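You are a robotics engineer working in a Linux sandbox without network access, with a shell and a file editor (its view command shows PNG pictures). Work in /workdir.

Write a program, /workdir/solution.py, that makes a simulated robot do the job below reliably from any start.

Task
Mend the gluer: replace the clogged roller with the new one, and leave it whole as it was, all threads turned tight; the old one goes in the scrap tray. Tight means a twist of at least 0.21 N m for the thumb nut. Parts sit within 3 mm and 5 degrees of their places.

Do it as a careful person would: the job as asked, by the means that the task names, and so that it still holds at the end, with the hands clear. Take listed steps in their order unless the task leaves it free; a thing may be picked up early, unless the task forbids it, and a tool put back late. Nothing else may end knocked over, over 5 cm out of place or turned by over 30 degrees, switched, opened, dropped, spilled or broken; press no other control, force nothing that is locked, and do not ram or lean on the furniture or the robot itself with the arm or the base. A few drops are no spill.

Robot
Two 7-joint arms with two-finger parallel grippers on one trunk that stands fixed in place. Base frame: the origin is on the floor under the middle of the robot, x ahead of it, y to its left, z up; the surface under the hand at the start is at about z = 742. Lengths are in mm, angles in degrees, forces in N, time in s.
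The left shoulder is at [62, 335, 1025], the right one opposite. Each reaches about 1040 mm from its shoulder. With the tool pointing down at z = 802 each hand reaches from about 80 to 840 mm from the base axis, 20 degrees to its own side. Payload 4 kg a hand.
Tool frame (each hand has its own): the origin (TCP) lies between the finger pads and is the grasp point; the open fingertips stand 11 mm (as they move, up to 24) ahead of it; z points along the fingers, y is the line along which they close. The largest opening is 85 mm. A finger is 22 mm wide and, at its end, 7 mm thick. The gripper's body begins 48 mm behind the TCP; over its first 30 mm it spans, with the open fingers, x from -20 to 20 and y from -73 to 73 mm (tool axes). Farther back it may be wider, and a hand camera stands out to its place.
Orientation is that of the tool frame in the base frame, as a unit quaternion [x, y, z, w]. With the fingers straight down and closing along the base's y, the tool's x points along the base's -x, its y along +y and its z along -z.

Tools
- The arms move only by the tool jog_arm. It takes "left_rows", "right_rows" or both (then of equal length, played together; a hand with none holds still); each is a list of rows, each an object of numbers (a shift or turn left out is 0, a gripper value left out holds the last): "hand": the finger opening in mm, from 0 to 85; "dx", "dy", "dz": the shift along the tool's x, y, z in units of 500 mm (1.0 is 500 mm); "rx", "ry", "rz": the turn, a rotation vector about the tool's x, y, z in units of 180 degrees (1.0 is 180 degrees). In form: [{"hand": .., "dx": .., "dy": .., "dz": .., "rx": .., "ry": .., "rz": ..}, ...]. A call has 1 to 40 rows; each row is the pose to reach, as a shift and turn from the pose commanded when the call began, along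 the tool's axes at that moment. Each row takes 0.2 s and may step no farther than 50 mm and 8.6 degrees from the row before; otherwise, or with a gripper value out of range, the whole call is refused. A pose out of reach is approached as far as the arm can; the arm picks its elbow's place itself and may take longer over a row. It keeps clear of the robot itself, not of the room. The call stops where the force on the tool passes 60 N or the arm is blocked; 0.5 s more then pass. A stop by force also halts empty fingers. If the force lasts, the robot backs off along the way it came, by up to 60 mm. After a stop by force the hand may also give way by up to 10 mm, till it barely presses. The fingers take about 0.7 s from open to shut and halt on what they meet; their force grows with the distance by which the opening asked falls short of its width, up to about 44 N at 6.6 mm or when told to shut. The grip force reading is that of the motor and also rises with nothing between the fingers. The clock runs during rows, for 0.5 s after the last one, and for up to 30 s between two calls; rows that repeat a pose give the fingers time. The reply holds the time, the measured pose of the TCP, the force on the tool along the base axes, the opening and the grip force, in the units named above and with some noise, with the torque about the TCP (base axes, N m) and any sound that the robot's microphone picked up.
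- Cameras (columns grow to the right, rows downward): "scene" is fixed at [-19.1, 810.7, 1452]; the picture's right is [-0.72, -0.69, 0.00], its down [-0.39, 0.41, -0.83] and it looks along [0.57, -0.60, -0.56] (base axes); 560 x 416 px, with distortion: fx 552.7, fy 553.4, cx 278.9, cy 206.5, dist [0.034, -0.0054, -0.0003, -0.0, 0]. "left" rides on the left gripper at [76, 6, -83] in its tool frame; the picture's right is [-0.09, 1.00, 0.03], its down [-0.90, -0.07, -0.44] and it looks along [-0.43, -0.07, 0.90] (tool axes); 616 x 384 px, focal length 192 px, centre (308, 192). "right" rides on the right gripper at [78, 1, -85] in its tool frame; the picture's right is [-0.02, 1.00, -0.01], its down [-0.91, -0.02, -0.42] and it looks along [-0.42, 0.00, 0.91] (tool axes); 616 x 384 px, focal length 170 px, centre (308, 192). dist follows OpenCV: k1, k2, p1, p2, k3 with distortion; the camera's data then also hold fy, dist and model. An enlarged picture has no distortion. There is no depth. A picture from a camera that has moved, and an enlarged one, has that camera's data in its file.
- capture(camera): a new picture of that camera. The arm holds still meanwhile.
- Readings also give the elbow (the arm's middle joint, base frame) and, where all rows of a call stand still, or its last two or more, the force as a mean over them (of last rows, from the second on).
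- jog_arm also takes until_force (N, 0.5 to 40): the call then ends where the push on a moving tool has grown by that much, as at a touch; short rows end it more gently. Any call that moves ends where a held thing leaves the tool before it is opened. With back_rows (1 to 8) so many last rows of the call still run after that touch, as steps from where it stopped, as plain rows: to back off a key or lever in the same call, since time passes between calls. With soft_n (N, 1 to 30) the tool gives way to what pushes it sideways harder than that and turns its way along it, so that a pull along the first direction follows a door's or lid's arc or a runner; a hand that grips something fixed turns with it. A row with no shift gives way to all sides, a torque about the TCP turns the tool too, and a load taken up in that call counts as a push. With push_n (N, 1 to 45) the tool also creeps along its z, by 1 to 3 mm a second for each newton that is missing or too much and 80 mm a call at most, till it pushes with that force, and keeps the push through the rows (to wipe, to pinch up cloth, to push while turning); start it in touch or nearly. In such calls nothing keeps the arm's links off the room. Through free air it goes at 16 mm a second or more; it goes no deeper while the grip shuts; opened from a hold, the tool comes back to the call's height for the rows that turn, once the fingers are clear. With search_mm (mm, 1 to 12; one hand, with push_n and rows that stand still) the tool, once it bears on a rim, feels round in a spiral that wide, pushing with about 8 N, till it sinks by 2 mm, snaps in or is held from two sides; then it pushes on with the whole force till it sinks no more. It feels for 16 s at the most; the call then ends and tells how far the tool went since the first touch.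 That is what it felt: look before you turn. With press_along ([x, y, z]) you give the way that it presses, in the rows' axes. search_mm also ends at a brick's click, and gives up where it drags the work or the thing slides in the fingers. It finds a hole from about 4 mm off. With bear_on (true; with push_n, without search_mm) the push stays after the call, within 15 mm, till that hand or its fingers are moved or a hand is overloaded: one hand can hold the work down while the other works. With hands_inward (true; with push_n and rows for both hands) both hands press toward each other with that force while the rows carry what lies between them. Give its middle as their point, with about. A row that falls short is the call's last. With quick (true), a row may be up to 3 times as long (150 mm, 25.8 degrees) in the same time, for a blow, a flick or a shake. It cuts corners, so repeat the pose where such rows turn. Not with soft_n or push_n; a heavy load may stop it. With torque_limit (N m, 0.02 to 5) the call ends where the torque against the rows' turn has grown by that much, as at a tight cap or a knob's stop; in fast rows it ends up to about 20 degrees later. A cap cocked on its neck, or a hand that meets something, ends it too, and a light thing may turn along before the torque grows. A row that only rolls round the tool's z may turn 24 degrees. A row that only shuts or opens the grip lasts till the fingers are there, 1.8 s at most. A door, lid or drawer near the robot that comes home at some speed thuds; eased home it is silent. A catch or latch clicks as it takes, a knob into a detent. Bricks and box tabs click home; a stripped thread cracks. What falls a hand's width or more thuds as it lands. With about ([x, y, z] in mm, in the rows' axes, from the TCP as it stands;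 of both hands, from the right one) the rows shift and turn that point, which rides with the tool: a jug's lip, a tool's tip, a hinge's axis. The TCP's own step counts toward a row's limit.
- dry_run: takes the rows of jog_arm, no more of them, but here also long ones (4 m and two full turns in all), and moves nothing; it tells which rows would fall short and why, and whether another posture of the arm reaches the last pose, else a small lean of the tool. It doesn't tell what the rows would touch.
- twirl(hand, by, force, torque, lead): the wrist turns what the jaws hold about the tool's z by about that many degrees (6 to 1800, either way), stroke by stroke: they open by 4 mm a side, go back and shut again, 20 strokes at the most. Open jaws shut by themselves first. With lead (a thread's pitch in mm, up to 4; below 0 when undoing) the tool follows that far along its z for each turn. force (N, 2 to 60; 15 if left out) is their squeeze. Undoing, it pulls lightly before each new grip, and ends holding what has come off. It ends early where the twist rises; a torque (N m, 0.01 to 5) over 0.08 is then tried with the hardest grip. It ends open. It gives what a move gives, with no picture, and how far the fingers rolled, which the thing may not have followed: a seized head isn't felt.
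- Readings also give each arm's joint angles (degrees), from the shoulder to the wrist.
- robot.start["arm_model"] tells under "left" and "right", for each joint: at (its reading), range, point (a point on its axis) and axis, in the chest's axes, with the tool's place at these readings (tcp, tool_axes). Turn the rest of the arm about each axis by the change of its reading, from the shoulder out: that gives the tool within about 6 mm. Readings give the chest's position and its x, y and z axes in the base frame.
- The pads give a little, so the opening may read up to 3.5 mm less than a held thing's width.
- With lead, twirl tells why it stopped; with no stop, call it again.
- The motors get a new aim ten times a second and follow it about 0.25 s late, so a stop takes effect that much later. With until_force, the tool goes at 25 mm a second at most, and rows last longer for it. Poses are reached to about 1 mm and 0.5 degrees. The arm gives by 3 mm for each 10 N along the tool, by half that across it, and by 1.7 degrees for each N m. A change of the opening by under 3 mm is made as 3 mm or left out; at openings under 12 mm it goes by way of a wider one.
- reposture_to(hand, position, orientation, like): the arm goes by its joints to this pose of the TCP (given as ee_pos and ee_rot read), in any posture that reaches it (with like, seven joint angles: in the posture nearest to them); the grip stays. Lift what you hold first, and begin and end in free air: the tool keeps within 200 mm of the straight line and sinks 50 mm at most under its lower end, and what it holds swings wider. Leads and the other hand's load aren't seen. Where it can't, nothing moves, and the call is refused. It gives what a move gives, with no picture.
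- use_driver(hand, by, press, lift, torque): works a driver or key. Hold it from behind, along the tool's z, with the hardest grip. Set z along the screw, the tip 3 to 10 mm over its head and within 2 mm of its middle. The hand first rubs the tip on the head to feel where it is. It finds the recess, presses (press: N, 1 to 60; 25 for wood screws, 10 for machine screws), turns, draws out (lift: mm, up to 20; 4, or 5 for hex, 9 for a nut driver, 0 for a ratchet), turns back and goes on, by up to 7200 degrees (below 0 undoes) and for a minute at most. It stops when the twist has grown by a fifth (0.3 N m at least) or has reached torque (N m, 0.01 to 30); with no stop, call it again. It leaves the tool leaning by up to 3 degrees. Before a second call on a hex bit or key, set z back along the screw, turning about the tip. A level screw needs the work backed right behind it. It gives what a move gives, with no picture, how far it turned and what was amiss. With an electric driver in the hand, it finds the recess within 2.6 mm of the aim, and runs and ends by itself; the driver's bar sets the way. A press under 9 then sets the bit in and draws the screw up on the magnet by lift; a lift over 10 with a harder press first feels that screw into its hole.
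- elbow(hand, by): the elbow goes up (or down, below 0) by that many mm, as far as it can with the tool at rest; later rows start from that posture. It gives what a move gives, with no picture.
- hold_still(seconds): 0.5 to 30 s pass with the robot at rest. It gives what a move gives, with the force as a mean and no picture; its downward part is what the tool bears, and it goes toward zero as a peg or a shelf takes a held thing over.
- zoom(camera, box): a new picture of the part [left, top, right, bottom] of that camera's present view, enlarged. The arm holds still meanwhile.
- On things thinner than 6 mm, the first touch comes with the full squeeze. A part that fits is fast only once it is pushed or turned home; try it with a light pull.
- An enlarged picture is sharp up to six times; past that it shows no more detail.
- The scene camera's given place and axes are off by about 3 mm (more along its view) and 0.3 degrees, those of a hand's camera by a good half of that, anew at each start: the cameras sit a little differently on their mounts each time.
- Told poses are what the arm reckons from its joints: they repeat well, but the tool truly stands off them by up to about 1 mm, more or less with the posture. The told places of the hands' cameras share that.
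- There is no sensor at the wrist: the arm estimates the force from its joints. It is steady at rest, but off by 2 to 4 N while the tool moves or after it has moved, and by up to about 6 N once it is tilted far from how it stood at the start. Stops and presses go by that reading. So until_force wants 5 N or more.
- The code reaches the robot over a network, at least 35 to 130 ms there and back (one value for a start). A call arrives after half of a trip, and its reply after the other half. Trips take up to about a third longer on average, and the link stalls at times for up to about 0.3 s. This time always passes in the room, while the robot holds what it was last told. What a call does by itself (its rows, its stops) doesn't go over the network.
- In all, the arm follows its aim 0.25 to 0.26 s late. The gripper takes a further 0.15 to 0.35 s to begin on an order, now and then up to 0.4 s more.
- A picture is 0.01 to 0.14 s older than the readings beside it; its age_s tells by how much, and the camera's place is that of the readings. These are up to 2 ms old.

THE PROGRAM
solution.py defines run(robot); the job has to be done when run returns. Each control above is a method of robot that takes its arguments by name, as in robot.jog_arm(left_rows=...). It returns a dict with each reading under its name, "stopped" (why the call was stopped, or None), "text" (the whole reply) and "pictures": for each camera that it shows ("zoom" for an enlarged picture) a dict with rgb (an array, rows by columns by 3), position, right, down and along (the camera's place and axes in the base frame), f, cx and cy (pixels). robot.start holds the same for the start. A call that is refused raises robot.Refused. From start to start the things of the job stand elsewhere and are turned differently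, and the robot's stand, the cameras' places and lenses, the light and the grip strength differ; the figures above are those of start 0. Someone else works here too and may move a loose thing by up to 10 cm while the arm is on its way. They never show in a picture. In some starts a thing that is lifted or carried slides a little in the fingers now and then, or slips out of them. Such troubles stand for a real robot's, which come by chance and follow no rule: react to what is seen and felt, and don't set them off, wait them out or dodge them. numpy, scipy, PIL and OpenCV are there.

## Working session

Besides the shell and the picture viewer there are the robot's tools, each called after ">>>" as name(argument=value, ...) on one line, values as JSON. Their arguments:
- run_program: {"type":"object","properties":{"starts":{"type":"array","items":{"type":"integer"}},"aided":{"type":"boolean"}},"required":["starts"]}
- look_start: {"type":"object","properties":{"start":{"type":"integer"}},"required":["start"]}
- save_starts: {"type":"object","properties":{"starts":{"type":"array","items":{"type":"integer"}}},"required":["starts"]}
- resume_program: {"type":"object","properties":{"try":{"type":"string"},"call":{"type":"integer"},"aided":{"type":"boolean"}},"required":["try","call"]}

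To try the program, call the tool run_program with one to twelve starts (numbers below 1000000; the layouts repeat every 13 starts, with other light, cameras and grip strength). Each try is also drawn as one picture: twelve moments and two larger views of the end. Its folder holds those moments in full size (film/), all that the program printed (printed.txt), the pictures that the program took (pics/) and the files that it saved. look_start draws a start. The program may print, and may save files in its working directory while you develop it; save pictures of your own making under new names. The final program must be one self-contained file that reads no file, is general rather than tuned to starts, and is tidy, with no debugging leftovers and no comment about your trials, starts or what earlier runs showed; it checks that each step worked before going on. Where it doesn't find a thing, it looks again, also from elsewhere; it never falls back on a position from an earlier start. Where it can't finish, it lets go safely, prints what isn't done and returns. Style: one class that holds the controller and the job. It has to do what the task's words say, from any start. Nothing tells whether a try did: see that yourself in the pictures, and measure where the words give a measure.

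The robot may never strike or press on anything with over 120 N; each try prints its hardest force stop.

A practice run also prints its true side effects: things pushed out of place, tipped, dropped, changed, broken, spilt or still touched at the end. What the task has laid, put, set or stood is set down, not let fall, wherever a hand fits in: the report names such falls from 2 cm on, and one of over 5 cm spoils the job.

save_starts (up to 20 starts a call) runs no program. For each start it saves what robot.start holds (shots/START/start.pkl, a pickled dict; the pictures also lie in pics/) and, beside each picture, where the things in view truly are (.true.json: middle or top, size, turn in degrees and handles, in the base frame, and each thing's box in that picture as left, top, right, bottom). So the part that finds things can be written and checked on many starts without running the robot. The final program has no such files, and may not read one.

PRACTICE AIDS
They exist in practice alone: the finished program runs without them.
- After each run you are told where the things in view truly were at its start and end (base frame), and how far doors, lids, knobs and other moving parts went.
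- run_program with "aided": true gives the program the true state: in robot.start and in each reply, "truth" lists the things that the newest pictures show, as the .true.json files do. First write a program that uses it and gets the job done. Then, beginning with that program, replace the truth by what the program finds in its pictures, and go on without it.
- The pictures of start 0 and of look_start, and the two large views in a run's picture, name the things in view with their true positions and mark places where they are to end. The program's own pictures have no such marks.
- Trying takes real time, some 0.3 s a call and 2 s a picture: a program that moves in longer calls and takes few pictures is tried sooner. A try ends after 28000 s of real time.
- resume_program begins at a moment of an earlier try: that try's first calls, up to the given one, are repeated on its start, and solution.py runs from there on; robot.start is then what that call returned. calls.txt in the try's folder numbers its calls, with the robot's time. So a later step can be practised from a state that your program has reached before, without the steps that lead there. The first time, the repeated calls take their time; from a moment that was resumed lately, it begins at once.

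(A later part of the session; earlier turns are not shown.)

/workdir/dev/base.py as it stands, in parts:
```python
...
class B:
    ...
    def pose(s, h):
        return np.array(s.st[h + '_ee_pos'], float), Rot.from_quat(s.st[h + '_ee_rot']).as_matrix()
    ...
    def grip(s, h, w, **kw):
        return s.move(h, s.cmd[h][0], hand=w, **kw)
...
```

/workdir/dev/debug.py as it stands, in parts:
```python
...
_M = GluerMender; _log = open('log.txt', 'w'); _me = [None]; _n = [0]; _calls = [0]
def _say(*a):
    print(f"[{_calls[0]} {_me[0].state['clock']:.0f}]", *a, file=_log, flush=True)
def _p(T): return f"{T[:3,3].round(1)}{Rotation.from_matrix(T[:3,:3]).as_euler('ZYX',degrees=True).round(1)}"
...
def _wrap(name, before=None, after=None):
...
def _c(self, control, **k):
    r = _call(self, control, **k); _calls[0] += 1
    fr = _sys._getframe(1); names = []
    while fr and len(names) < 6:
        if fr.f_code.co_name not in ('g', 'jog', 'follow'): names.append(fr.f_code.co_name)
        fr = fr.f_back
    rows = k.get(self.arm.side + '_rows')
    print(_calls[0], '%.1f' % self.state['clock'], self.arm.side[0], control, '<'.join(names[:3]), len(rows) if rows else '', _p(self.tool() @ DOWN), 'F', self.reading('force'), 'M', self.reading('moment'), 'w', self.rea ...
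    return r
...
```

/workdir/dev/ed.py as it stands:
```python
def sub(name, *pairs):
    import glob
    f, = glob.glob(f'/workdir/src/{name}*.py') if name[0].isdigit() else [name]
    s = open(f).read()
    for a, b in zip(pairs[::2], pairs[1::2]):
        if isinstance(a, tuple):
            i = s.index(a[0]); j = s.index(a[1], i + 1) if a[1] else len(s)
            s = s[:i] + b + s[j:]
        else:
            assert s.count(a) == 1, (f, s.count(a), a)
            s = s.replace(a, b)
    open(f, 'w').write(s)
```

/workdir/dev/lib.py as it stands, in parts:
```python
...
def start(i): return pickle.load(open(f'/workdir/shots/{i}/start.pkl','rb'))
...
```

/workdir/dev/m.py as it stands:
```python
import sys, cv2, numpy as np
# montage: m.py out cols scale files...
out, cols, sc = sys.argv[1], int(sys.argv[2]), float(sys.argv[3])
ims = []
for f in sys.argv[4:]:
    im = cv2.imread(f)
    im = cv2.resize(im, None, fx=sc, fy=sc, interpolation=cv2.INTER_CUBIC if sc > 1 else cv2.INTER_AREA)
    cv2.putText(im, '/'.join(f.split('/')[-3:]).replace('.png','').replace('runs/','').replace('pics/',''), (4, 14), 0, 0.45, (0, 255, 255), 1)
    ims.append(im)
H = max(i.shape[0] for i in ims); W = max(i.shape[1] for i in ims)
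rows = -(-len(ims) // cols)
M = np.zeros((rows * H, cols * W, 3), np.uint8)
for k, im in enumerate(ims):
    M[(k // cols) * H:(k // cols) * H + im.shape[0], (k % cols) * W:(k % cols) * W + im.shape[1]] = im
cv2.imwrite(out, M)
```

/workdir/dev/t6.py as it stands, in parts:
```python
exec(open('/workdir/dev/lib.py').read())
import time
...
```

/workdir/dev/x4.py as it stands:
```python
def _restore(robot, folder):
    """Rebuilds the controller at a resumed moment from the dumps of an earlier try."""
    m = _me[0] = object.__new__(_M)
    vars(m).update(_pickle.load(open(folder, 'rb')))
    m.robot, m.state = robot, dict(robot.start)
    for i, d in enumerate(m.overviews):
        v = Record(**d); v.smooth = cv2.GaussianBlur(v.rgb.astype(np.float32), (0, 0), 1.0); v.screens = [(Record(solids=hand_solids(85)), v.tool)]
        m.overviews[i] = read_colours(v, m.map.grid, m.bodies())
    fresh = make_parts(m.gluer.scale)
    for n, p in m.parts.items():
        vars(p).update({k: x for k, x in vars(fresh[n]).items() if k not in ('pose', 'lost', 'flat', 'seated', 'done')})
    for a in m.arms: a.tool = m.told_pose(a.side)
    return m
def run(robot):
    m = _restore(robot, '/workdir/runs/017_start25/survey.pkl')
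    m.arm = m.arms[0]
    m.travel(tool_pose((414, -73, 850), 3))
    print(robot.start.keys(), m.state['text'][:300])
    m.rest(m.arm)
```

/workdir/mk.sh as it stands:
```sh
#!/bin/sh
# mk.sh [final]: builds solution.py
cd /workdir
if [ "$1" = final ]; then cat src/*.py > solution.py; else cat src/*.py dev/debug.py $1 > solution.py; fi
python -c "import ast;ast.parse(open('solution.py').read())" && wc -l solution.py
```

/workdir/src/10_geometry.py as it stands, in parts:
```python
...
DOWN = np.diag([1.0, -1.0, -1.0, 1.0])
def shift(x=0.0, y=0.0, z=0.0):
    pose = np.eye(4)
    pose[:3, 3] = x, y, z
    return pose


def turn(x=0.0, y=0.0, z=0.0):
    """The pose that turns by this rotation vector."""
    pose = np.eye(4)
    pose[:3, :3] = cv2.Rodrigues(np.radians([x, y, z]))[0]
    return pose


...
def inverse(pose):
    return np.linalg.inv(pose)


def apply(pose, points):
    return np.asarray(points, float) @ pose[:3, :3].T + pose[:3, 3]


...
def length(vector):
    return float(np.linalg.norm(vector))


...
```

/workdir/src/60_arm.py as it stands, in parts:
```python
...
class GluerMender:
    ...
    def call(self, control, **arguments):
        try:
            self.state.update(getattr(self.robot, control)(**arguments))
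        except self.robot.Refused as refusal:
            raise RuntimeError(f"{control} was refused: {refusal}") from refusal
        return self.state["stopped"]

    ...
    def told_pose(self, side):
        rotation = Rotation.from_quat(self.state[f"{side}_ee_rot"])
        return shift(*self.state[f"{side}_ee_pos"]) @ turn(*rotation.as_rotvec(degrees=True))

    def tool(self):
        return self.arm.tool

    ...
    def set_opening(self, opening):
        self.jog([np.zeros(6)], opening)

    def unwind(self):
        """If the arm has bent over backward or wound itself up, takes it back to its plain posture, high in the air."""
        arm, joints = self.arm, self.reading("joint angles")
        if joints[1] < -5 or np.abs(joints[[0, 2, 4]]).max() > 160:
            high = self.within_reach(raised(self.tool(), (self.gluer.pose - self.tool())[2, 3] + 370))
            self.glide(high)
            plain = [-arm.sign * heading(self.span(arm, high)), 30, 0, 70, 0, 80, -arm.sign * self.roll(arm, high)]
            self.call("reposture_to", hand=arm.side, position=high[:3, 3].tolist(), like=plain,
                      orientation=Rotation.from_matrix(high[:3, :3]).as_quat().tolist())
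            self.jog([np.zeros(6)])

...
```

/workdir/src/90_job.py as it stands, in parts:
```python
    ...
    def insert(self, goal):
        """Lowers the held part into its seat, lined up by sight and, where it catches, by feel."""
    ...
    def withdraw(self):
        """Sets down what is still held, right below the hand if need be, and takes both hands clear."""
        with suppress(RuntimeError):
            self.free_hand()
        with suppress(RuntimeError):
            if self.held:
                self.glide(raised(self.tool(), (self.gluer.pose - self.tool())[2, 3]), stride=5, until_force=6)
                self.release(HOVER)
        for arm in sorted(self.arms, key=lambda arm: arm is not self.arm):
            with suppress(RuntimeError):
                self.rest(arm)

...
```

```bash
cd /workdir && cut -c1-220 runs/020_start25/raw.txt
```

```text
1 672.5 l jog_arm glide<unwind<travel 5 [464.3  28.9 912.9][-51.5  -3.8   3.2] F [0.6 1.7 0. ] M [-0.21  0.29 -0.12] w 42.4 0.2 j [175 -50  92  82  55  92 -27]  
2 679.4 l reposture_to unwind<travel<run  [ 464.6   29.7 1016.7][-51.5  -4.    3.2] F [-0.9  0.4  0.2] M [0.01 0.1  0.09] w 42.4 0.0 j [38 23  0 64  2 89 14]  
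3 680.1 l jog_arm unwind<travel<run 1 [ 464.6   29.7 1016.7][-51.5  -4.    3.2] F [-0.9  0.5  0.2] M [0.   0.1  0.09] w 42.4 0.1 j [38 23  0 64  2 89 14]  
4 682.3 l jog_arm glide<move<travel 8 [ 464.5   28.5 1119.3][-51.6  -3.7   3.3] F [ 0.7  0.6 -0.1] M [0.01 0.41 0.1 ] w 42.4 0.1 j [ 53  36   8  78  -6  66 -47]  
5 683.3 l jog_arm glide<move<travel 2 [413.9 -72.6 922.3][3.1 0.1 0. ] F [-0.7  0.1  1.1] M [ 0.03  0.1  -0.04] w 42.4 0.2 j [ 53  42   8  83  -6  55 -47]  
6 684.2 l jog_arm glide<move<travel 2 [414.5 -73.8 849.7][3.  0.1 0. ] F [-1.3  1.1  0.2] M [ 0.07 -0.07 -0.1 ] w 42.4 0.1 j [ 53  36   8  79  -5  65 -48]  
7 688.8 l jog_arm glide<move<travel 16 [413.2 -72.7 921.4][ 3.1  0.1 -0.1] F [-0.7  0.3  0.1] M [-0.02  0.08 -0.05] w 42.4 0.3 j [-14  26  40  69 -16  91  -8]  
```

```bash
cd /workdir && python - <<'E'
import sys; sys.path.insert(0,'/workdir/dev')
from ed import sub
sub('60', '''            self.call("reposture_to", hand=arm.side, position=high[:3, 3].tolist(), like=plain,
                      orientation''', '''            with suppress(RuntimeError):
                self.call("reposture_to", hand=arm.side, position=high[:3, 3].tolist(), like=plain,
                          orientation''')
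sub('/workdir/dev/debug.py', "_p(self.tool() @ DOWN), 'F'", "_p(self.told_pose(self.arm.side) @ DOWN), 'F'")
s=open('/workdir/dev/x4.py').read()
open('/workdir/dev/debug.py','a').write(s[:s.index('def run')])
E
cat > dev/drops.py <<'E'
_mv = _M.move; _rng = [None]; _drops = [0]
def _move(self, goal, **k):
    if _rng[0] is None: _rng[0] = np.random.default_rng(int(abs(self.robot.start['pictures']['left']['position'][0]) * 1000) + SEED)
    rng, part = _rng[0], self.held
    if part and not part.seated and length((goal - self.tool())[:2, 3]) > 100 and _drops[0] < 8 and rng.random() < (0.6 if 'nut' in part.name or 'spacer' in part.name else 0.3):
        _drops[0] += 1
        at = shift(*(goal - self.tool())[:3, 3] * rng.uniform(0, 1)) @ self.tool()
        _mv(self, at @ turn(y=rng.uniform(-10, 10)))
        self.held, part.lost = None, True
        self.set_opening(part.grip.width + 6); self.call('hold_still', seconds=1.0)
        _say('DROP', part.name, apply(inverse(self.gluer.pose), part.pose[:3, 3]).round())
        raise RuntimeError('drop')
    _mv(self, goal, **k)
_M.move = _move
def _truth(self, part):
    t = self.state.get('truth') or []; t = t['things'] if isinstance(t, dict) else t
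    return [apply(inverse(self.gluer.pose), x['centre']).round().astype(int) for x in t if 'centre' in x and part.name.replace('left ', '').replace('right ', '') in x['name']]
_wrap('find', after=lambda s, r, p: f'true {_truth(s, p)}')
_print = print
def print(*a, **k):
    if 'file' in k or not str(a[0]).startswith('Once'): _print(*a, **k)
SEED = 1
E
./mk.sh dev/drops.py
```

```text
1700 solution.py
```

>>> run_program(starts=[26,27,28,29,31,32,33,34], aided=true)

```text
start 26: the program ran to its end; ended at 1559 s after 1027 calls; force stops 8, the hardest at 158 N; side effects: gr nut on the floor; picture: runs/021_start26/film.png
truly, at the start (base frame, mm): new roller middle [411.0, 304.0, 763.0], turned -180.0 degrees; pressure roller middle [450.0, 155.0, 833.0], turned -90.0 degrees; spacer block middle [451.0, 68.0, 811.0], turned -90.0 degrees; spacer block middle [450.0, 242.0, 811.0], turned 90.0 degrees; bridge bar middle [451.0, 155.0, 858.0], turned -90.0 degrees; thumb nut middle [496.0, 78.0, 860.0], turned -90.0 degrees; thumb nut middle [405.0, 231.0, 861.0], turned -1.0 degrees; clogged roller middle [451.0, 155.0, 789.0], turned -90.0 degrees; scrap tray top [522.0, -133.0, 746.0], turned -101.0 degrees; roller cradle middle [498.0, 482.0, 748.0], turned -101.0 degrees; leaflet middle [739.0, 380.0, 866.0], turned -91.0 degrees; scrap tray middle [522.0, -133.0, 761.0], turned -101.0 degrees
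truly, at the end (base frame, mm): new roller middle [411.0, 312.0, 763.0], turned 180.0 degrees; pressure roller middle [299.0, 119.0, 763.0], turned -90.0 degrees; spacer block middle [334.0, -221.0, 755.0], turned -90.0 degrees; spacer block middle [352.0, 152.0, 762.0], turned 15.0 degrees; bridge bar middle [333.0, -80.0, 757.0], turned -90.0 degrees; thumb nut middle [256.0, -253.0, 752.0], turned -55.0 degrees; thumb nut middle [-1360.0, 2736.0, 16.0], turned -47.0 degrees; clogged roller middle [451.0, 155.0, 789.0], turned -90.0 degrees; scrap tray top [522.0, -133.0, 746.0], turned -101.0 degrees; right pegged last middle [501.0, -705.0, 782.0], turned 3.0 degrees; left pegged last middle [502.0, -800.0, 782.0], turned -3.0 degrees; roller cradle middle [498.0, 482.0, 748.0], turned -101.0 degrees; right punched insole middle [311.0, -746.0, 758.0], turned -88.0 degrees; insole rest middle [316.0, -746.0, 749.0], turned 0.0 degrees
Set back: the right nut could not be brought to its place.
Set back: the left nut could not be brought to its place.
Set back: the left spacer could not be brought to its place.
Not finished. Still to be put in place: the clogged roller, the new roller, the left spacer, the right spacer, the pressure roller, the bridge, the left nut, the right nut.
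calls 1027 clock 1558.9 real 1535 cpu 401

start 27: the program ran to its end; ended at 1569 s after 1061 calls; force stops 1, the hardest at 60 N; side effects: gr press on the floor; gr nut on the floor; gr nut on the floor; gr new on the floor; picture: runs/021_start27/film.png
truly, at the start (base frame, mm): new roller middle [427.0, 155.0, 767.0], turned -86.0 degrees; pressure roller middle [601.0, 96.0, 837.0], turned -89.0 degrees; spacer block middle [603.0, 9.0, 816.0], turned -89.0 degrees; spacer block middle [600.0, 184.0, 816.0], turned 91.0 degrees; bridge bar middle [602.0, 96.0, 863.0], turned -89.0 degrees; thumb nut middle [649.0, 20.0, 865.0], turned -89.0 degrees; thumb nut middle [555.0, 173.0, 866.0], turned -146.0 degrees; clogged roller middle [602.0, 96.0, 794.0], turned -89.0 degrees; scrap tray top [717.0, -172.0, 750.0], turned -99.0 degrees
truly, at the end (base frame, mm): new roller middle [419.0, 638.0, 27.0], turned -28.0 degrees; pressure roller middle [-183.0, 708.0, 27.0], turned 35.0 degrees; spacer block middle [603.0, 8.0, 815.0], turned -89.0 degrees; spacer block middle [600.0, 184.0, 815.0], turned 91.0 degrees; bridge bar middle [500.0, -116.0, 762.0], turned 1.0 degrees; thumb nut middle [373.0, 39.0, 16.0], turned -36.0 degrees; clogged roller middle [602.0, 96.0, 794.0], turned -89.0 degrees; scrap tray top [717.0, -172.0, 750.0], turned -99.0 degrees; right punched insole middle [477.0, -806.0, 761.0], turned -87.0 degrees; insole rest middle [482.0, -806.0, 752.0], turned 1.0 degrees; right pegged last middle [666.0, -763.0, 781.0], turned 4.0 degrees; roller cradle middle [598.0, 421.0, 752.0], turned -63.0 degrees
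Set back: the right nut could not be brought to its place.
Set back: the left nut is not to be seen.
Set back: the pressure roller is not to be seen.
Not finished. Still to be put in place: the clogged roller, the new roller, the pressure roller, the bridge, the left nut, the right nut.
calls 1061 clock 1568.5 real 1603 cpu 417

start 28: the program ran to its end; ended at 2376 s after 1507 calls; force stops 0; side effects: gr press on the floor; gr spacer on the floor; gr old was dropped, not set down; picture: runs/021_start28/film.png
truly, at the start (base frame, mm): new roller middle [572.0, 193.0, 760.0], turned 68.0 degrees; pressure roller middle [527.0, -100.0, 827.0], turned -91.0 degrees; spacer block middle [525.0, -191.0, 804.0], turned -91.0 degrees; spacer block middle [528.0, -8.0, 804.0], turned 89.0 degrees; bridge bar middle [527.0, -100.0, 854.0], turned -91.0 degrees; thumb nut middle [574.0, -181.0, 856.0], turned 33.0 degrees; thumb nut middle [481.0, -18.0, 856.0], turned 98.0 degrees; clogged roller middle [527.0, -100.0, 782.0], turned -91.0 degrees; scrap tray top [633.0, -402.0, 736.0], turned -72.0 degrees; roller cradle middle [572.0, 193.0, 738.0], turned -112.0 degrees; scrap tray middle [633.0, -402.0, 751.0], turned -72.0 degrees
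truly, at the end (base frame, mm): new roller middle [527.0, -100.0, 782.0], turned 89.0 degrees; pressure roller middle [945.0, -1170.0, 14.0], turned -115.0 degrees; spacer block middle [529.0, -8.0, 804.0], turned 89.0 degrees; bridge bar middle [419.0, -373.0, 748.0], turned 179.0 degrees; thumb nut middle [404.0, -268.0, 742.0], turned 128.0 degrees; thumb nut middle [498.0, -48.0, 762.0], turned 57.0 degrees; clogged roller middle [631.0, -404.0, 758.0], turned 108.0 degrees; scrap tray top [632.0, -401.0, 736.0], turned -72.0 degrees
Set back: the left nut could not be brought to its place.
Set back: the pressure roller is not to be seen.
Set back: the right spacer is not to be seen.
Not finished. Still to be put in place: the right spacer, the pressure roller, the bridge, the left nut, the right nut.
calls 1507 clock 2375.7 real 2225 cpu 624

start 29: the program ran to its end; ended at 427 s after 256 calls; force stops 0; side effects: none; picture: runs/021_start29/film.png
truly, at the start (base frame, mm): new roller middle [389.0, 318.0, 763.0], turned -98.0 degrees; pressure roller middle [502.0, 114.0, 832.0], turned -96.0 degrees; spacer block middle [494.0, 28.0, 810.0], turned -96.0 degrees; spacer block middle [511.0, 200.0, 810.0], turned 84.0 degrees; bridge bar middle [503.0, 114.0, 857.0], turned -96.0 degrees; thumb nut middle [540.0, 34.0, 859.0], turned 33.0 degrees; thumb nut middle [465.0, 194.0, 859.0], turned -96.0 degrees; clogged roller middle [502.0, 114.0, 789.0], turned -96.0 degrees; scrap tray top [543.0, -184.0, 745.0], turned -111.0 degrees; scrap tray middle [543.0, -184.0, 759.0], turned -111.0 degrees; roller cradle middle [562.0, 424.0, 748.0], turned 42.0 degrees
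truly, at the end (base frame, mm): new roller middle [389.0, 318.0, 763.0], turned -98.0 degrees; pressure roller middle [502.0, 114.0, 832.0], turned -96.0 degrees; spacer block middle [494.0, 28.0, 810.0], turned -96.0 degrees; spacer block middle [511.0, 200.0, 810.0], turned 84.0 degrees; bridge bar middle [546.0, 507.0, 763.0], turned -51.0 degrees; thumb nut middle [449.0, -57.0, 752.0], turned 170.0 degrees; thumb nut middle [431.0, -135.0, 752.0], turned -128.0 degrees; clogged roller middle [502.0, 114.0, 789.0], turned -96.0 degrees; scrap tray top [543.0, -184.0, 745.0], turned -111.0 degrees; right pegged last middle [464.0, -747.0, 780.0], turned -3.0 degrees; left pegged last middle [455.0, -841.0, 780.0], turned -9.0 degrees; right punched insole middle [271.0, -768.0, 757.0], turned -94.0 degrees; insole rest middle [276.0, -768.0, 748.0], turned -6.0 degrees; roller cradle middle [562.0, 426.0, 748.0], turned 42.0 degrees
Set back: the bridge could not be brought to its place.
Set back: the pressure roller could not be brought to its place.
Set back: the pressure roller could not be brought to its place.
Not finished. Still to be put in place: the clogged roller, the new roller, the bridge, the left nut, the right nut.
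calls 256 clock 426.8 real 400 cpu 38

start 31: the program ran to its end; ended at 1130 s after 675 calls; force stops 0; side effects: gr spacer on the floor; picture: runs/021_start31/film.png
truly, at the start (base frame, mm): new roller middle [522.0, 582.0, 773.0], turned -117.0 degrees; pressure roller middle [501.0, 214.0, 847.0], turned -89.0 degrees; spacer block middle [503.0, 118.0, 823.0], turned -89.0 degrees; spacer block middle [499.0, 310.0, 823.0], turned 91.0 degrees; bridge bar middle [502.0, 214.0, 875.0], turned -89.0 degrees; thumb nut middle [554.0, 131.0, 878.0], turned -29.0 degrees; thumb nut middle [450.0, 298.0, 877.0], turned -89.0 degrees; clogged roller middle [501.0, 214.0, 799.0], turned -89.0 degrees; scrap tray top [616.0, -89.0, 750.0], turned -80.0 degrees; roller cradle middle [490.0, 460.0, 753.0], turned -126.0 degrees; scrap tray middle [616.0, -89.0, 763.0], turned -80.0 degrees
truly, at the end (base frame, mm): new roller middle [522.0, 582.0, 773.0], turned -117.0 degrees; pressure roller middle [345.0, 195.0, 770.0], turned 91.0 degrees; spacer block middle [537.0, -120.0, 761.0], turned -86.0 degrees; bridge bar middle [500.0, -67.0, 765.0], turned 96.0 degrees; thumb nut middle [379.0, 37.0, 757.0], turned -67.0 degrees; thumb nut middle [385.0, -38.0, 757.0], turned 81.0 degrees; clogged roller middle [502.0, 215.0, 799.0], turned -89.0 degrees; scrap tray top [617.0, -89.0, 750.0], turned -80.0 degrees; right pegged last middle [572.0, -644.0, 784.0], turned 4.0 degrees; right punched insole middle [383.0, -689.0, 761.0], turned -87.0 degrees; left pegged last middle [574.0, -739.0, 784.0], turned -2.0 degrees; insole rest middle [388.0, -688.0, 753.0], turned 1.0 degrees; roller cradle middle [490.0, 460.0, 753.0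], turned -126.0 degrees; left punched insole middle [393.0, -899.0, 761.0], turned -91.0 degrees; insole rest middle [388.0, -899.0, 753.0], turned 1.0 degrees
Set back: the bridge could not be brought to its place.
Set back: the right spacer could not be brought to its place.
Set back: the left spacer is not to be seen.
Not finished. Still to be put in place: the clogged roller, the new roller, the left spacer, the right spacer, the pressure roller, the bridge, the left nut, the right nut.
calls 675 clock 1129.8 real 1140 cpu 228

start 32: the program ran to its end; ended at 1247 s after 815 calls; force stops 0; side effects: none; picture: runs/021_start32/film.png
truly, at the start (base frame, mm): new roller middle [749.0, 264.0, 777.0], turned -119.0 degrees; pressure roller middle [651.0, -22.0, 843.0], turned -86.0 degrees; spacer block middle [657.0, -112.0, 821.0], turned -86.0 degrees; spacer block middle [645.0, 68.0, 821.0], turned 94.0 degrees; bridge bar middle [651.0, -22.0, 870.0], turned -86.0 degrees; thumb nut middle [704.0, -98.0, 872.0], turned -86.0 degrees; thumb nut middle [599.0, 54.0, 872.0], turned 143.0 degrees; clogged roller middle [651.0, -22.0, 798.0], turned -86.0 degrees; scrap tray top [763.0, -290.0, 753.0], turned -84.0 degrees; roller cradle middle [687.0, 235.0, 755.0], turned -117.0 degrees
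truly, at the end (base frame, mm): new roller middle [651.0, -22.0, 798.0], turned 94.0 degrees; pressure roller middle [496.0, -79.0, 771.0], turned -88.0 degrees; spacer block middle [538.0, -226.0, 769.0], turned -101.0 degrees; spacer block middle [645.0, 68.0, 820.0], turned 94.0 degrees; bridge bar middle [569.0, -318.0, 765.0], turned -176.0 degrees; thumb nut middle [544.0, -197.0, 759.0], turned -113.0 degrees; thumb nut middle [609.0, -203.0, 759.0], turned -139.0 degrees; clogged roller middle [755.0, -290.0, 775.0], turned 96.0 degrees; scrap tray top [763.0, -290.0, 753.0], turned -84.0 degrees
Set back: the right spacer could not be brought to its place.
Set back: the right spacer could not be brought to its place.
Set back: the right spacer could not be brought to its place.
Not finished. Still to be put in place: the right spacer, the pressure roller, the bridge, the left nut, the right nut.
calls 815 clock 1246.6 real 985 cpu 77

start 33: the program ran to its end; ended at 1490 s after 841 calls; force stops 0; side effects: gr spacer on the floor; gr spacer on the floor; gr nut on the floor; picture: runs/021_start33/film.png
truly, at the start (base frame, mm): new roller middle [558.0, 711.0, 771.0], turned -131.0 degrees; pressure roller middle [509.0, 410.0, 844.0], turned -97.0 degrees; spacer block middle [497.0, 311.0, 820.0], turned -97.0 degrees; spacer block middle [521.0, 509.0, 820.0], turned 83.0 degrees; bridge bar middle [510.0, 410.0, 873.0], turned -97.0 degrees; thumb nut middle [551.0, 317.0, 877.0], turned -159.0 degrees; thumb nut middle [469.0, 504.0, 876.0], turned -97.0 degrees; clogged roller middle [509.0, 410.0, 795.0], turned -97.0 degrees; scrap tray top [583.0, 90.0, 745.0], turned -113.0 degrees; scrap tray middle [583.0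, 90.0, 759.0], turned -113.0 degrees
truly, at the end (base frame, mm): new roller middle [558.0, 711.0, 771.0], turned -131.0 degrees; pressure roller middle [439.0, -59.0, 765.0], turned -7.0 degrees; spacer block middle [410.0, 361.0, 15.0], turned 117.0 degrees; bridge bar middle [396.0, 129.0, 758.0], turned 38.0 degrees; thumb nut middle [382.0, 238.0, 756.0], turned -168.0 degrees; clogged roller middle [509.0, 410.0, 795.0], turned -97.0 degrees; scrap tray top [586.0, 89.0, 745.0], turned -112.0 degrees; left pegged last middle [447.0, -544.0, 781.0], turned -10.0 degrees; right pegged last middle [458.0, -450.0, 781.0], turned -4.0 degrees; leaflet middle [715.0, -602.0, 878.0], turned -97.0 degrees; roller cradle middle [583.0, 738.0, 747.0], turned -131.0 degrees; left punched insole middle [244.0, -676.0, 756.0], turned -99.0 degrees; insole rest middle [239.0, -675.0, 747.0], turned -7.0 degrees; right punched insole middle [265.0, -467.0, 756.0], turned -95.0 degrees; insole rest middle [270.0, -467.0, 747.0], turned -7.0 degrees
Set back: the right nut is not to be seen.
Set back: the right spacer is not to be seen.
Set back: the left spacer is not to be seen.
Not finished. Still to be put in place: the clogged roller, the new roller, the left spacer, the right spacer, the pressure roller, the bridge, the left nut, the right nut.
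calls 841 clock 1489.5 real 1554 cpu 462

start 34: the program ran to its end; ended at 1276 s after 813 calls; force stops 0; side effects: none; picture: runs/021_start34/film.png
truly, at the start (base frame, mm): new roller middle [599.0, 399.0, 766.0], turned 170.0 degrees; pressure roller middle [655.0, 231.0, 837.0], turned -91.0 degrees; spacer block middle [653.0, 143.0, 815.0], turned -91.0 degrees; spacer block middle [657.0, 320.0, 815.0], turned 89.0 degrees; bridge bar middle [655.0, 231.0, 863.0], turned -91.0 degrees; thumb nut middle [700.0, 152.0, 866.0], turned -105.0 degrees; thumb nut middle [611.0, 310.0, 866.0], turned 79.0 degrees; clogged roller middle [655.0, 231.0, 793.0], turned -91.0 degrees; scrap tray top [730.0, -64.0, 748.0], turned -111.0 degrees; roller cradle middle [643.0, 547.0, 751.0], turned 79.0 degrees
truly, at the end (base frame, mm): new roller middle [655.0, 230.0, 793.0], turned 89.0 degrees; pressure roller middle [496.0, 188.0, 766.0], turned -91.0 degrees; spacer block middle [748.0, 74.0, 758.0], turned -17.0 degrees; spacer block middle [570.0, -139.0, 759.0], turned 74.0 degrees; bridge bar middle [529.0, -142.0, 761.0], turned -91.0 degrees; thumb nut middle [533.0, 63.0, 755.0], turned 142.0 degrees; thumb nut middle [532.0, -1.0, 755.0], turned 129.0 degrees; clogged roller middle [732.0, -70.0, 770.0], turned 68.0 degrees; scrap tray top [732.0, -69.0, 748.0], turned -112.0 degrees; right punched insole middle [493.0, -665.0, 759.0], turned -89.0 degrees; insole rest middle [498.0, -665.0, 751.0], turned -1.0 degrees; right pegged last middle [684.0, -630.0, 783.0], turned 2.0 degrees; left pegged last middle [682.0, -725.0, 783.0], turned -4.0 degrees; roller cradle middle [643.0, 547.0, 751.0], turned 79.0 degrees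; left punched insole middle [493.0, -875.0, 759.0], turned -93.0 degrees; insole rest middle [488.0, -875.0, 751.0], turned -1.0 degrees
Set back: the left spacer could not be brought to its place.
Set back: the right spacer could not be brought to its place.
Set back: the left spacer could not be brought to its place.
Not finished. Still to be put in place: the left spacer, the right spacer, the pressure roller, the bridge, the left nut, the right nut.
calls 813 clock 1276.4 real 1136 cpu 200
```

```bash
cd /workdir && for s in 26 27 28 29 31 32 33 34; do echo "== $s"; grep -h "DROP\|!!\|find -> \[" runs/021_start$s/log.txt | grep -v "drop$" | sed 's/^\[\([0-9]*\) [0-9]*\]/\1/; s/  */ /g; s/the //g; s/flat \(.\)[a-z]* seated \(.\)[a-z]*/\1\2/; s/find -> \[[^]]*\]/F/' | cut -c1-70 | awk '{k=$0; sub(/^[0-9]* /,"",k); if(k==p){n++}else{if(n)printf " (x%d)",n+1; printf "%s%s",(NR>1?"; ":""),$0; n=0}; p=k} END{print ""}'; done
```

```text
== 26
41 F[ 0.6 -0.3 -0. ] TF; 104 DROP right nut [ 161. -103. 159.]; 164 !! find left arm falls short (x9); 694 !! bring right nut could not be brought to its place; 744 DROP left nut [ 39. -81. 159.]; 804 F[-177.8 83.5 1.5] FF; 821 !! take right arm falls short; 824 !! take right arm was stopped in row 1 (right hand): arm was block (x2); 834 !! take right arm falls short (x3); 843 !! take right arm was stopped in row 1 (right hand): arm was block (x2); 851 !! take right arm falls short; 851 !! bring left nut could not be brought to its place; 910 DROP right spacer [265. -66. 154.]; 922 F[94.7 -0.1 0.3] TF; 962 DROP left spacer [-46. -2. 153.]; 972 F[69.4 47.8 -4.1] FF; 987 DROP left spacer [ 3. -15. 171.]; 999 F[ 15.4 -17.4 35.7] FF; 1002 !! take left arm was stopped in row 2 (left hand): force on tool  (x5); 1018 !! take right arm was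 stopped in row 1 (right hand): force on too (x3); 1024 !! bring left spacer could not be brought to its place
== 27
57 F[93.9 -0.2 0. ] TF; 132 DROP right nut [ 160. -106. 160.]; 279 F[ -9.1 79. -25.1] FF; 293 !! take left arm falls short; 303 !! take fingers did not close on right nut; 316 F[34.8 78.7 17. ] FF; 323 !! take left arm falls short; 333 !! take left arm was stopped in row 9 (left hand): force on tool c; 375 F[ 15.7 76.6 175.5] FF; 383 !! take left arm was stopped in row 5 (left hand): force on tool c; 407 F[ 5.8 80. -14. ] FF; 415 !! take left arm was stopped in row 5 (left hand): force on tool c; 423 !! take left arm was stopped in row 8 (left hand): force on tool c; 433 !! take fingers did not close on right nut; 500 F[21.2 79.5 0.2] FF; 558 F[112.8 89.4 179.8] TF; 561 !! take left arm was stopped in row 2 (left hand): force on tool p; 561 !! bring right nut could not be brought to its place; 627 DROP left nut [ 168. -119. 159.]; 701 F[ 4.7 -0.2 180. ] TF; 714 DROP left nut [ 382. -167. 137.]; 925 DROP pressure roller [-107. -65. 161.]
== 28
59 F[-112. 0.1 0.8] FF; 295 DROP clogged roller [269. 99. 168.]; 307 F[-91.6 9.1 1.1] FF; 492 DROP left nut [210. -75. 166.]; 502 F[134.3 0.3 -0.1] TF; 518 DROP left nut [ 46. -57. 167.]; 566 F[136.3 89.7 169.4] TF; 583 F[52.9 61.2 89.2] FF; 634 F[-16. 89.9 17.6] TF; 638 !! take left nut is not where it was seen; 651 F[-25.6 89.6 6.2] TF; 686 F[ 176.8 90. -148.6] TF; 710 F[-22.9 89.7 8.6] TF; 714 !! take left nut is not where it was seen; 763 F[146.5 89.2 179.4] TF; 781 F[146. 88.6 178.5] TF; 805 F[-15.9 89.8 16.4] TF; 809 !! take left nut is not where it was seen; 822 F[-9.8 89.9 22.5] TF; 839 F[-26.2 89.7 5.9] TF; 856 F[-25. 89.8 6.7] TF; 861 !! take left nut is not where it was seen; 874 F[145.5 88.9 177.7] TF; 891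 F[141.9 89.4 174.5] TF; 906 F[145.4 88.9 177.8] TF; 910 !! take left nut is not where it was seen; 921 F[146. 88.8 178.6] TF; 938 F[144.7 89. 176.9] TF; 953 F[145.2 89.2 177.9] TF; 958 !! take left nut is not where it was seen; 1005 F[145.4 89. 177.2] TF; 1025 F[143.5 89.2 175.7] TF; 1077 F[141.6 89.6 174.6] TF; 1081 !! take left nut is not where it was seen; 1128 F[142.3 89.4 175. ] TF; 1131 !! take right arm was stopped in row 1 (right hand): arm was bloc; 1131 !! bring left nut could not be brought to its place; 1169 DROP pressure roller [ 27. -98. 168.]; 1358 DROP right spacer [ 70. -73. 165.]
== 29
44 F[81.5 -0.1 0. ] TF; 212 DROP bridge [-295. 2. 138.]; 222 F[ 1.2 -0.2 -0.3] FF; 252 !! park there is no room for bridge (x9); 252 !! bring bridge could not be brought to its place; 252 !! park there is no room for bridge (x10); 252 !! bring pressure roller could not be brought to its place; 252 !! park there is no room for bridge (x10); 252 !! bring pressure roller could not be brought to its place; 252 !! park there is no room for bridge
== 31
50 F[-116.9 -3.2 -1.7] FF; 156 DROP left nut [ 62. -63. 175.]; 174 F[-149.3 89.7 4.2] TF; 210 !! park bridge slipped out of fingers; 234 F[-76.5 46.7 -0.2] FF; 243 !! take left arm was stopped in row 8 (left hand): force on tool c; 250 !! take left arm was stopped in row 9 (left hand): force on tool c (x8); 316 !! bring bridge could not be brought to its place; 332 DROP pressure roller [ 55. -19. 202.]; 344 F[-175.6 29.8 0.7] FF; 394 DROP right spacer [245. -87. 195.]; 406 F[-85.7 -0.1 0.1] TF; 415 !! take left arm was stopped in row 7 (left hand): force on tool c; 423 !! take left arm was stopped in row 6 (left hand): force on tool c (x2); 444 !! take left arm was stopped in row 7 (left hand): force on tool c; 453 !! take left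 arm was stopped in row 6 (left hand): force on tool c; 463 !! take left arm was stopped in row 7 (left hand): force on tool c (x4); 493 !! bring right spacer could not be brought to its place; 509 DROP left spacer [ 363. -136. 191.]
== 32
59 F[61.2 0.2 -1.9] FF; 252 DROP right spacer [102. -61. 156.]; 264 F[-153.8 2.6 47.9] FF; 277 DROP right spacer [242. -57. 160.]; 289 F[-100.6 40.3 89.9] FF; 300 !! take left arm was stopped in row 3 (left hand): force on tool c (x5); 347 !! take left arm was stopped in row 4 (left hand): force on tool c (x3); 363 !! bring right spacer could not be brought to its place; 377 DROP left spacer [-79. -65. 162.]; 389 F[116.2 0.1 -0. ] TF; 429 DROP clogged roller [ 76. 23. 165.]; 441 F[-48.1 -7.4 -2.1] FF; 537 !! take left arm was stopped in row 3 (left hand): force on tool c (x2); 555 !! take left arm was stopped in row 4 (left hand): force on tool c; 564 !! take left arm was stopped in row 3 (left hand): force on tool c (x2); 582 !! take left arm was stopped in row 4 (left hand): force on tool c; 590 !! take left arm was stopped in row 3 (left hand): force on tool c; 600 !! take left arm was stopped in row 4 (left hand): force on tool c; 610 !! take left arm was stopped in row 3 (left hand): force on tool c (x2); 620 !! bring right spacer could not be brought to its place; 727 !! take left arm was stopped in row 4 (left hand): force on tool c; 737 !! take left arm was stopped in row 3 (left hand): force on tool c (x5); 786 !! take left arm was stopped in row 4 (left hand): force on tool c (x4); 812 !! bring right spacer could not be brought to its place
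== 33
43 F[49. -0.2 4. ] FF; 104 DROP right nut [140. -29. 180.]; 388 DROP bridge [159. -55. 158.]; 400 F[-94.4 42.5 -0.1] FF; 415 DROP bridge [290. -81. 224.]; 427 F[86.7 -5.3 0.2] FF; 440 DROP bridge [254. -86. 143.]; 452 F[82.3 -0.1 0.1] TF; 491 DROP pressure roller [240. -27. 181.]; 503 F[-58.6 26.5 -2.7] FF; 538 DROP right spacer [ 76. -99. 169.]; 690 DROP left spacer [ 116. -104. 167.]
== 34
59 F[-10.3 -0.1 -0. ] TF; 270 DROP left spacer [153. -45. 152.]; 282 F[168.6 -0.5 0.1] TF; 301 DROP left spacer [ -80. -139. 152.]; 313 F[106.6 1.8 28. ] FF; 322 !! take left arm was stopped in row 7 (left hand): force on tool c (x2); 341 !! take right arm falls short; 351 !! take left arm was stopped in row 7 (left hand): force on tool c (x2); 368 !! take left arm was stopped in row 6 (left hand): force on tool c; 378 !! take left arm was stopped in row 7 (left hand): force on tool c; 387 !! take left arm was stopped in row 6 (left hand): force on tool c; 387 !! bring left spacer could not be brought to its place; 455 !! take left arm was stopped in row 7 (left hand): force on tool c (x3); 487 DROP left spacer [-234. -39. 159.]; 517 F[42.1 0.6 40. ] TF; 531 DROP left spacer [-156. 68. 158.]; 543 F[-62.7 -0.5 0.4] TF; 556 DROP left spacer [-225. 52. 133.]; 569 F[ 74.4 -18.2 -0.1] TF; 615 F[175.8 -0.2 0.1] TF; 628 DROP right spacer [157. -1. 155.]; 712 F[97.6 0.1 40.1] TF; 712 !! choose_grip right spacer is out of reach (x9); 712 !! bring right spacer could not be brought to its place; 725 DROP left spacer [166. -71. 157.]; 737 F[-17.3 -0.9 -0.1] TF; 745 !! take left arm was stopped in row 5 (left hand): force on tool c; 755 !! take left arm was stopped in row 6 (left hand): force on tool c; 762 !! take left arm was stopped in row 5 (left hand): force on tool c; 771 !! take left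 arm was stopped in row 6 (left hand): force on tool c; 778 !! take left arm was stopped in row 5 (left hand): force on tool c (x2); 796 !! take left arm was stopped in row 6 (left hand): force on tool c (x3); 811 !! bring left spacer could not be brought to its place
```

```bash
cd /workdir && f(){ sed -n "$2p" runs/021_start$1/raw.txt | sed 's/ M \[[^]]*\]//; s/jog_arm //; s/  */ /g' | cut -c1-${3:-210}; }; grep -n "passed\|blocked" runs/021_start*/raw.txt | sed 's/ M \[[^]]*\]//; s/jog_arm //; s/  */ /g; s/runs.021_start//; s/.raw.txt:[0-9]*//' | cut -c1-330 | head -12; echo; f 26 '158,164' 150; echo; f 26 '817,822' 150; grep -A1 "^\[804\|^\[999 " runs/021_start26/log.txt | grep choose; f 26 '999,1002' 150
```

```text
26:824 1246.2 r glide<move<_move 1 [415.7 231.5 859.4][-175.4 51. 0.8] F [-4.4 -0.4 5.2] w 59.5 1.6 j [ 70 54 -13 82 77 61 56] stopped in row 1 (right hand): the arm was blocked (hand on something outside); the commanded pose is now the measured one 
26:829 1251.5 r glide<move<_move 1 [416. 230.5 860.1][-175.8 51.1 0.4] F [-5.1 0.3 5.3] w 59.2 1.8 j [ 70 54 -14 82 78 62 55] stopped in row 1 (right hand): the arm was blocked (hand on something outside); the commanded pose is now the measured one 
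26:843 1269.9 r glide<move<_move 1 [415.5 231.7 859.1][-175.2 51.1 0.5] F [-3.7 0.7 5.5] w 60.1 1.4 j [ 72 54 -10 82 76 59 56] stopped in row 1 (right hand): the arm was blocked (hand on something outside); the commanded pose is now the measured one 
26:847 1275.4 r glide<move<_move 1 [415.8 231.2 859.6][-174.9 51.5 0.8] F [-5.4 0.4 4.3] w 59.5 1.3 j [ 72 54 -11 82 77 60 55] stopped in row 1 (right hand): the arm was blocked (hand on something outside); the commanded pose is now the measured one 
26:1002 1513.3 l glide<move<_move 2 [375.2 116.5 846.8][-170.8 28.4 -34.7] F [-0.8 -1.4 -0.5] w 43.1 0.4 j [ 78 45 26 103 22 60 92] stopped in row 2 (left hand): the force on the tool passed its limit at 76 N (the readings are from after the stop); the commanded pose is now the measured one 
26:1004 1516.1 l glide<move<_move 2 [375.1 115.5 845.4][-170.9 28.6 -34.8] F [-3. 1.1 -0.8] w 42.8 0.0 j [ 78 46 26 103 22 60 91] stopped in row 2 (left hand): the force on the tool passed its limit at 78 N (the readings are from after the stop); the commanded pose is now the measured one 
26:1007 1519.6 l glide<move<_move 2 [375.2 116.9 846.9][-170.8 28.5 -34.8] F [-0.1 -0.9 2.5] w 42.8 0.4 j [ 78 45 26 103 22 60 91] stopped in row 2 (left hand): the force on the tool passed its limit at 77 N (the readings are from after the stop); the commanded pose is now the measured one 
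26:1009 1522.2 l glide<move<_move 2 [375. 117.2 849.8][-171.7 27.8 -37.9] F [ 0.2 -1.1 0.3] w 42.8 0.4 j [ 77 47 25 101 22 64 93] stopped in row 2 (left hand): the force on the tool passed its limit at 158 N (the readings are from after the stop); the commanded pose is now the measured one 
26:1011 1524.5 l glide<move<_move 2 [375.2 115.7 846. ][-171. 28.2 -35.6] F [ 0.7 0.4 -0.7] w 42.5 0.5 j [ 78 46 25 102 22 61 92] stopped in row 2 (left hand): the force on the tool passed its limit at 80 N (the readings are from after the stop); the commanded pose is now the measured one 
26:1018 1543.6 r glide<move<_move 1 [377.1 119.3 847.7][-172.6 29.6 -35. ] F [-3.2 -1.7 -1.5] w 43.1 0.1 j [ 36 37 -18 127 0 -26 151] stopped in row 1 (right hand): the force on the tool passed its limit at 72 N (the readings are from after the stop); the commanded pose is now the measured one 
26:1021 1546.4 r glide<move<_move 1 [376.9 118.5 848. ][-172.3 29.6 -34.8] F [-3.8 0.1 -1.1] w 42.5 0.0 j [ 36 37 -18 127 0 -26 151] stopped in row 1 (right hand): the force on the tool passed its limit at 88 N (the readings are from after the stop); the commanded pose is now the measured one 
26:1024 1549.2 r glide<move<_move 1 [377.2 119.2 849.1][-172.7 29.6 -35.8] F [-3.1 -1.3 -1.5] w 43.1 0.0 j [ 35 37 -20 127 0 -27 151] stopped in row 1 (right hand): the force on the tool passed its limit at 75 N (the readings are from after the stop); the commanded pose is now the measured one 

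158 272.2 l zoom look<look_down_on<sightings [ 278.6 -48.4 1066.7][-71.2 -0.1 -0.1] F [-0.1 -1.2 -0.9] w 85.2 0.2 j [ 90 20 44 83 -14 82 25] 
159 276.8 l glide<move<_move 5 [ 421.2 -191.7 1065.9][-62.5 0.5 0.2] F [ 1.1 -1.4 0.4] w 85.2 0.1 j [ 61 54 39 19 -33 111 14] 
160 277.5 l pause<look<look_down_on 1 [ 421.1 -191.7 1066.2][-62.5 0.4 0.2] F [ 1. -1.2 0.4] w 85.2 0.0 j [ 61 54 39 19 -33 111 14] 
161 277.5 l zoom look<look_down_on<sightings [ 421.1 -191.7 1066.2][-62.5 0.4 0.2] F [ 1. -1.2 0.4] w 85.2 0.0 j [ 61 54 39 19 -33 111 14] 
162 283.0 l glide<move<_move 4 [ 295.7 -257.5 1066.7][-62.4 -0. 0.4] F [ 0.1 -0.5 -0.5] w 85.2 0.0 j [ 60 59 -72 18 64 114 -17] 
163 283.8 l glide<move<_move 1 [ 295. -257.9 1067. ][-62.4 -0.1 0.3] F [ 0.5 -0.4 -0.5] w 85.2 0.0 j [ 60 59 -72 19 64 114 -17] 
164 284.6 l glide<move<_move 1 [ 295. -257.9 1067. ][-62.4 0. 0.3] F [ 0.4 -0.4 -0.6] w 85.2 0.1 j [ 60 59 -72 19 64 114 -17] 

817 1231.0 r pause<look<circle_gluer 1 [387.6 120.1 947.6][129.6 -0.2 0.2] F [-1. -1. 0.] w 85.2 0.0 j [ 64 38 18 71 -12 73 84] 
818 1231.0 r zoom look<circle_gluer<calibrate_camera [387.6 120.1 947.6][129.6 -0.2 0.2] F [-1. -1. 0.] w 85.2 0.0 j [ 64 38 18 71 -12 73 84] 
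819 1237.6 r glide<move<_move 20 [395.2 197.5 926.8][ 59.1 -6.7 -34.4] F [-3.8 -0.3 1.1] w 56.4 0.2 j [ 72 50 -3 61 39 76 -30] 
820 1238.4 r glide<move<_move 7 [395.2 197.4 927.2][ 59.2 -6.7 -34.4] F [-3.8 -0.3 1.2] w 56.4 0.0 j [ 72 50 -3 61 39 76 -30] 
821 1239.2 r glide<move<_move 7 [395.2 197.4 927.2][ 59.2 -6.7 -34.4] F [-3.8 -0.4 1.1] w 56.4 0.0 j [ 72 50 -3 61 39 76 -30] 
822 1243.4 r glide<move<_move 18 [401.8 207.6 916.6][-179.3 47.4 -0.1] F [-2.6 -1.1 -0.2] w 56.4 0.0 j [ 69 47 -15 82 69 64 62] 
[804 1207]   choose_grip -> right [402.  214.1 781.3][ 32.2 -38.9 -39.9] w 26 price 100 roll -48 strain 55 clash 182
[999 1503]   choose_grip -> left [361.8 143.7 777.5][-172.4   27.   -38.7] w 13 price 0 roll -111 strain 49 clash 91
999 1503.4 l zoom look<look_down_on<sightings [ 324.6 42.6 1066.4][-33.2 0.1 0.4] F [-0.1 0. 0.7] w 85.2 0.1 j [ 91 15 57 91 -12 81 0] 
1000 1511.3 l glide<move<_move 20 [373.3 115.9 913.5][-166. 29.2 -34.1] F [ 1.9 1.1 -1. ] w 43.1 0.0 j [79 39 28 99 20 71 94] 
1001 1512.1 l glide<move<_move 1 [375. 120.1 906.2][-172.5 26.9 -38.6] F [ 2.5 0.5 -0.6] w 43.1 0.1 j [78 40 27 99 22 71 97] 
1002 1513.3 l glide<move<_move 2 [375.2 116.5 846.8][-170.8 28.4 -34.7] F [-0.8 -1.4 -0.5] w 43.1 0.4 j [ 78 45 26 103 22 60 92] stopped in row 2 (lef
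```

```bash
cd /workdir && grep -v "comes_off\|calibrate" runs/021_start29/log.txt | sed -n '8,30p' | cut -c1-170; python dev/m.py v/a.png 3 2 runs/021_start{29,26,31,33}/bare.png runs/017_start{25,4}/bare.png
```

```text
[44 70]   survey -> 
[44 70] bring === right nut
[44 70]   choose_grip -> left [539.3  33.8 877.9][-35.7   0.    0. ] w 26 price 0 roll -4 strain 0 clash 0
[47 74]   f3 sight right nut 0.79 d [ 0.2  0.1  1.2  0.1 -0.1 -0.4]
[99 183]   f4 hold right nut 0.85/0.85 slide 0.8 d [-0.8  0.   0.2  0.1 -0.2 -0. ]
[104 190]   lower -> 0.42 miss [ 0.15 -0.67] F [ 1.2 -0.7  2. ] at [175.  -36.    9.4][90.  0. -0.]
[106 192] bring === left nut
[106 192]   choose_grip -> left [465.1 193.4 877.9][-20.7  -0.    0. ] w 26 price 0 roll -2 strain 0 clash 0
[110 197]   f5 sight left nut 0.80 d [ 0.1 -0.6  1.2 -0.1  0.1  3. ]
[166 313]   f6 hold left nut 0.85/0.85 slide 0.3 d [ 0.2  0.1  0.1 -0.1 -0.1 -0. ]
[171 320]   lower -> 0.49 miss [ 0.15 -0.48] F [0.6 0.6 2.5] at [255.  -46.    9.4][45. -0. -0.]
[173 322] bring === bridge
[173 322]   choose_grip -> left [502.2 113.6 879.3][-95.7   0.    0. ] w 15 price 0 roll -69 strain 2 clash 0
[177 326]   f7 sight bridge 0.87 d [-0.3 -0.1  0.2  0.3 -0.2 -0. ]
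[189 342]   f8 hold bridge 0.88/0.88 slide 0.6 d [ 0.5  0.2 -0.2 -0.3  0.3  0. ]
[195 351]   lower -> 6.60 miss [ 0.5  -0.18] F [ 0.7  0.8 -1.2] at [-205.    9.    0.][90.  0. -0.]
[197 351]   f9 hold bridge 0.84/0.88 slide 1.8 d [ 0.7 -0.2 -1.1  0.4  2.2 -0.1]
[202 356]   f10 hold bridge 0.80/0.84 slide 1.5 d [ 0.2 -0.   1.   0.1  1.3  0.1]
[206 361]   lower -> 10.55 miss [ 0.09 -0.27] F [ 0.7 -1.1 -1.9] at [-360.  -11.   -0.][90.1  0.  -0. ]
[208 362]   f11 hold bridge 0.88/0.88 slide 1.6 d [ 0.   0.  -0.1 -0.1  0.1 -0. ]
[212 368] DROP bridge [-295.    2.  138.]
[212 368] !! park drop
[212 368] find bridge
```

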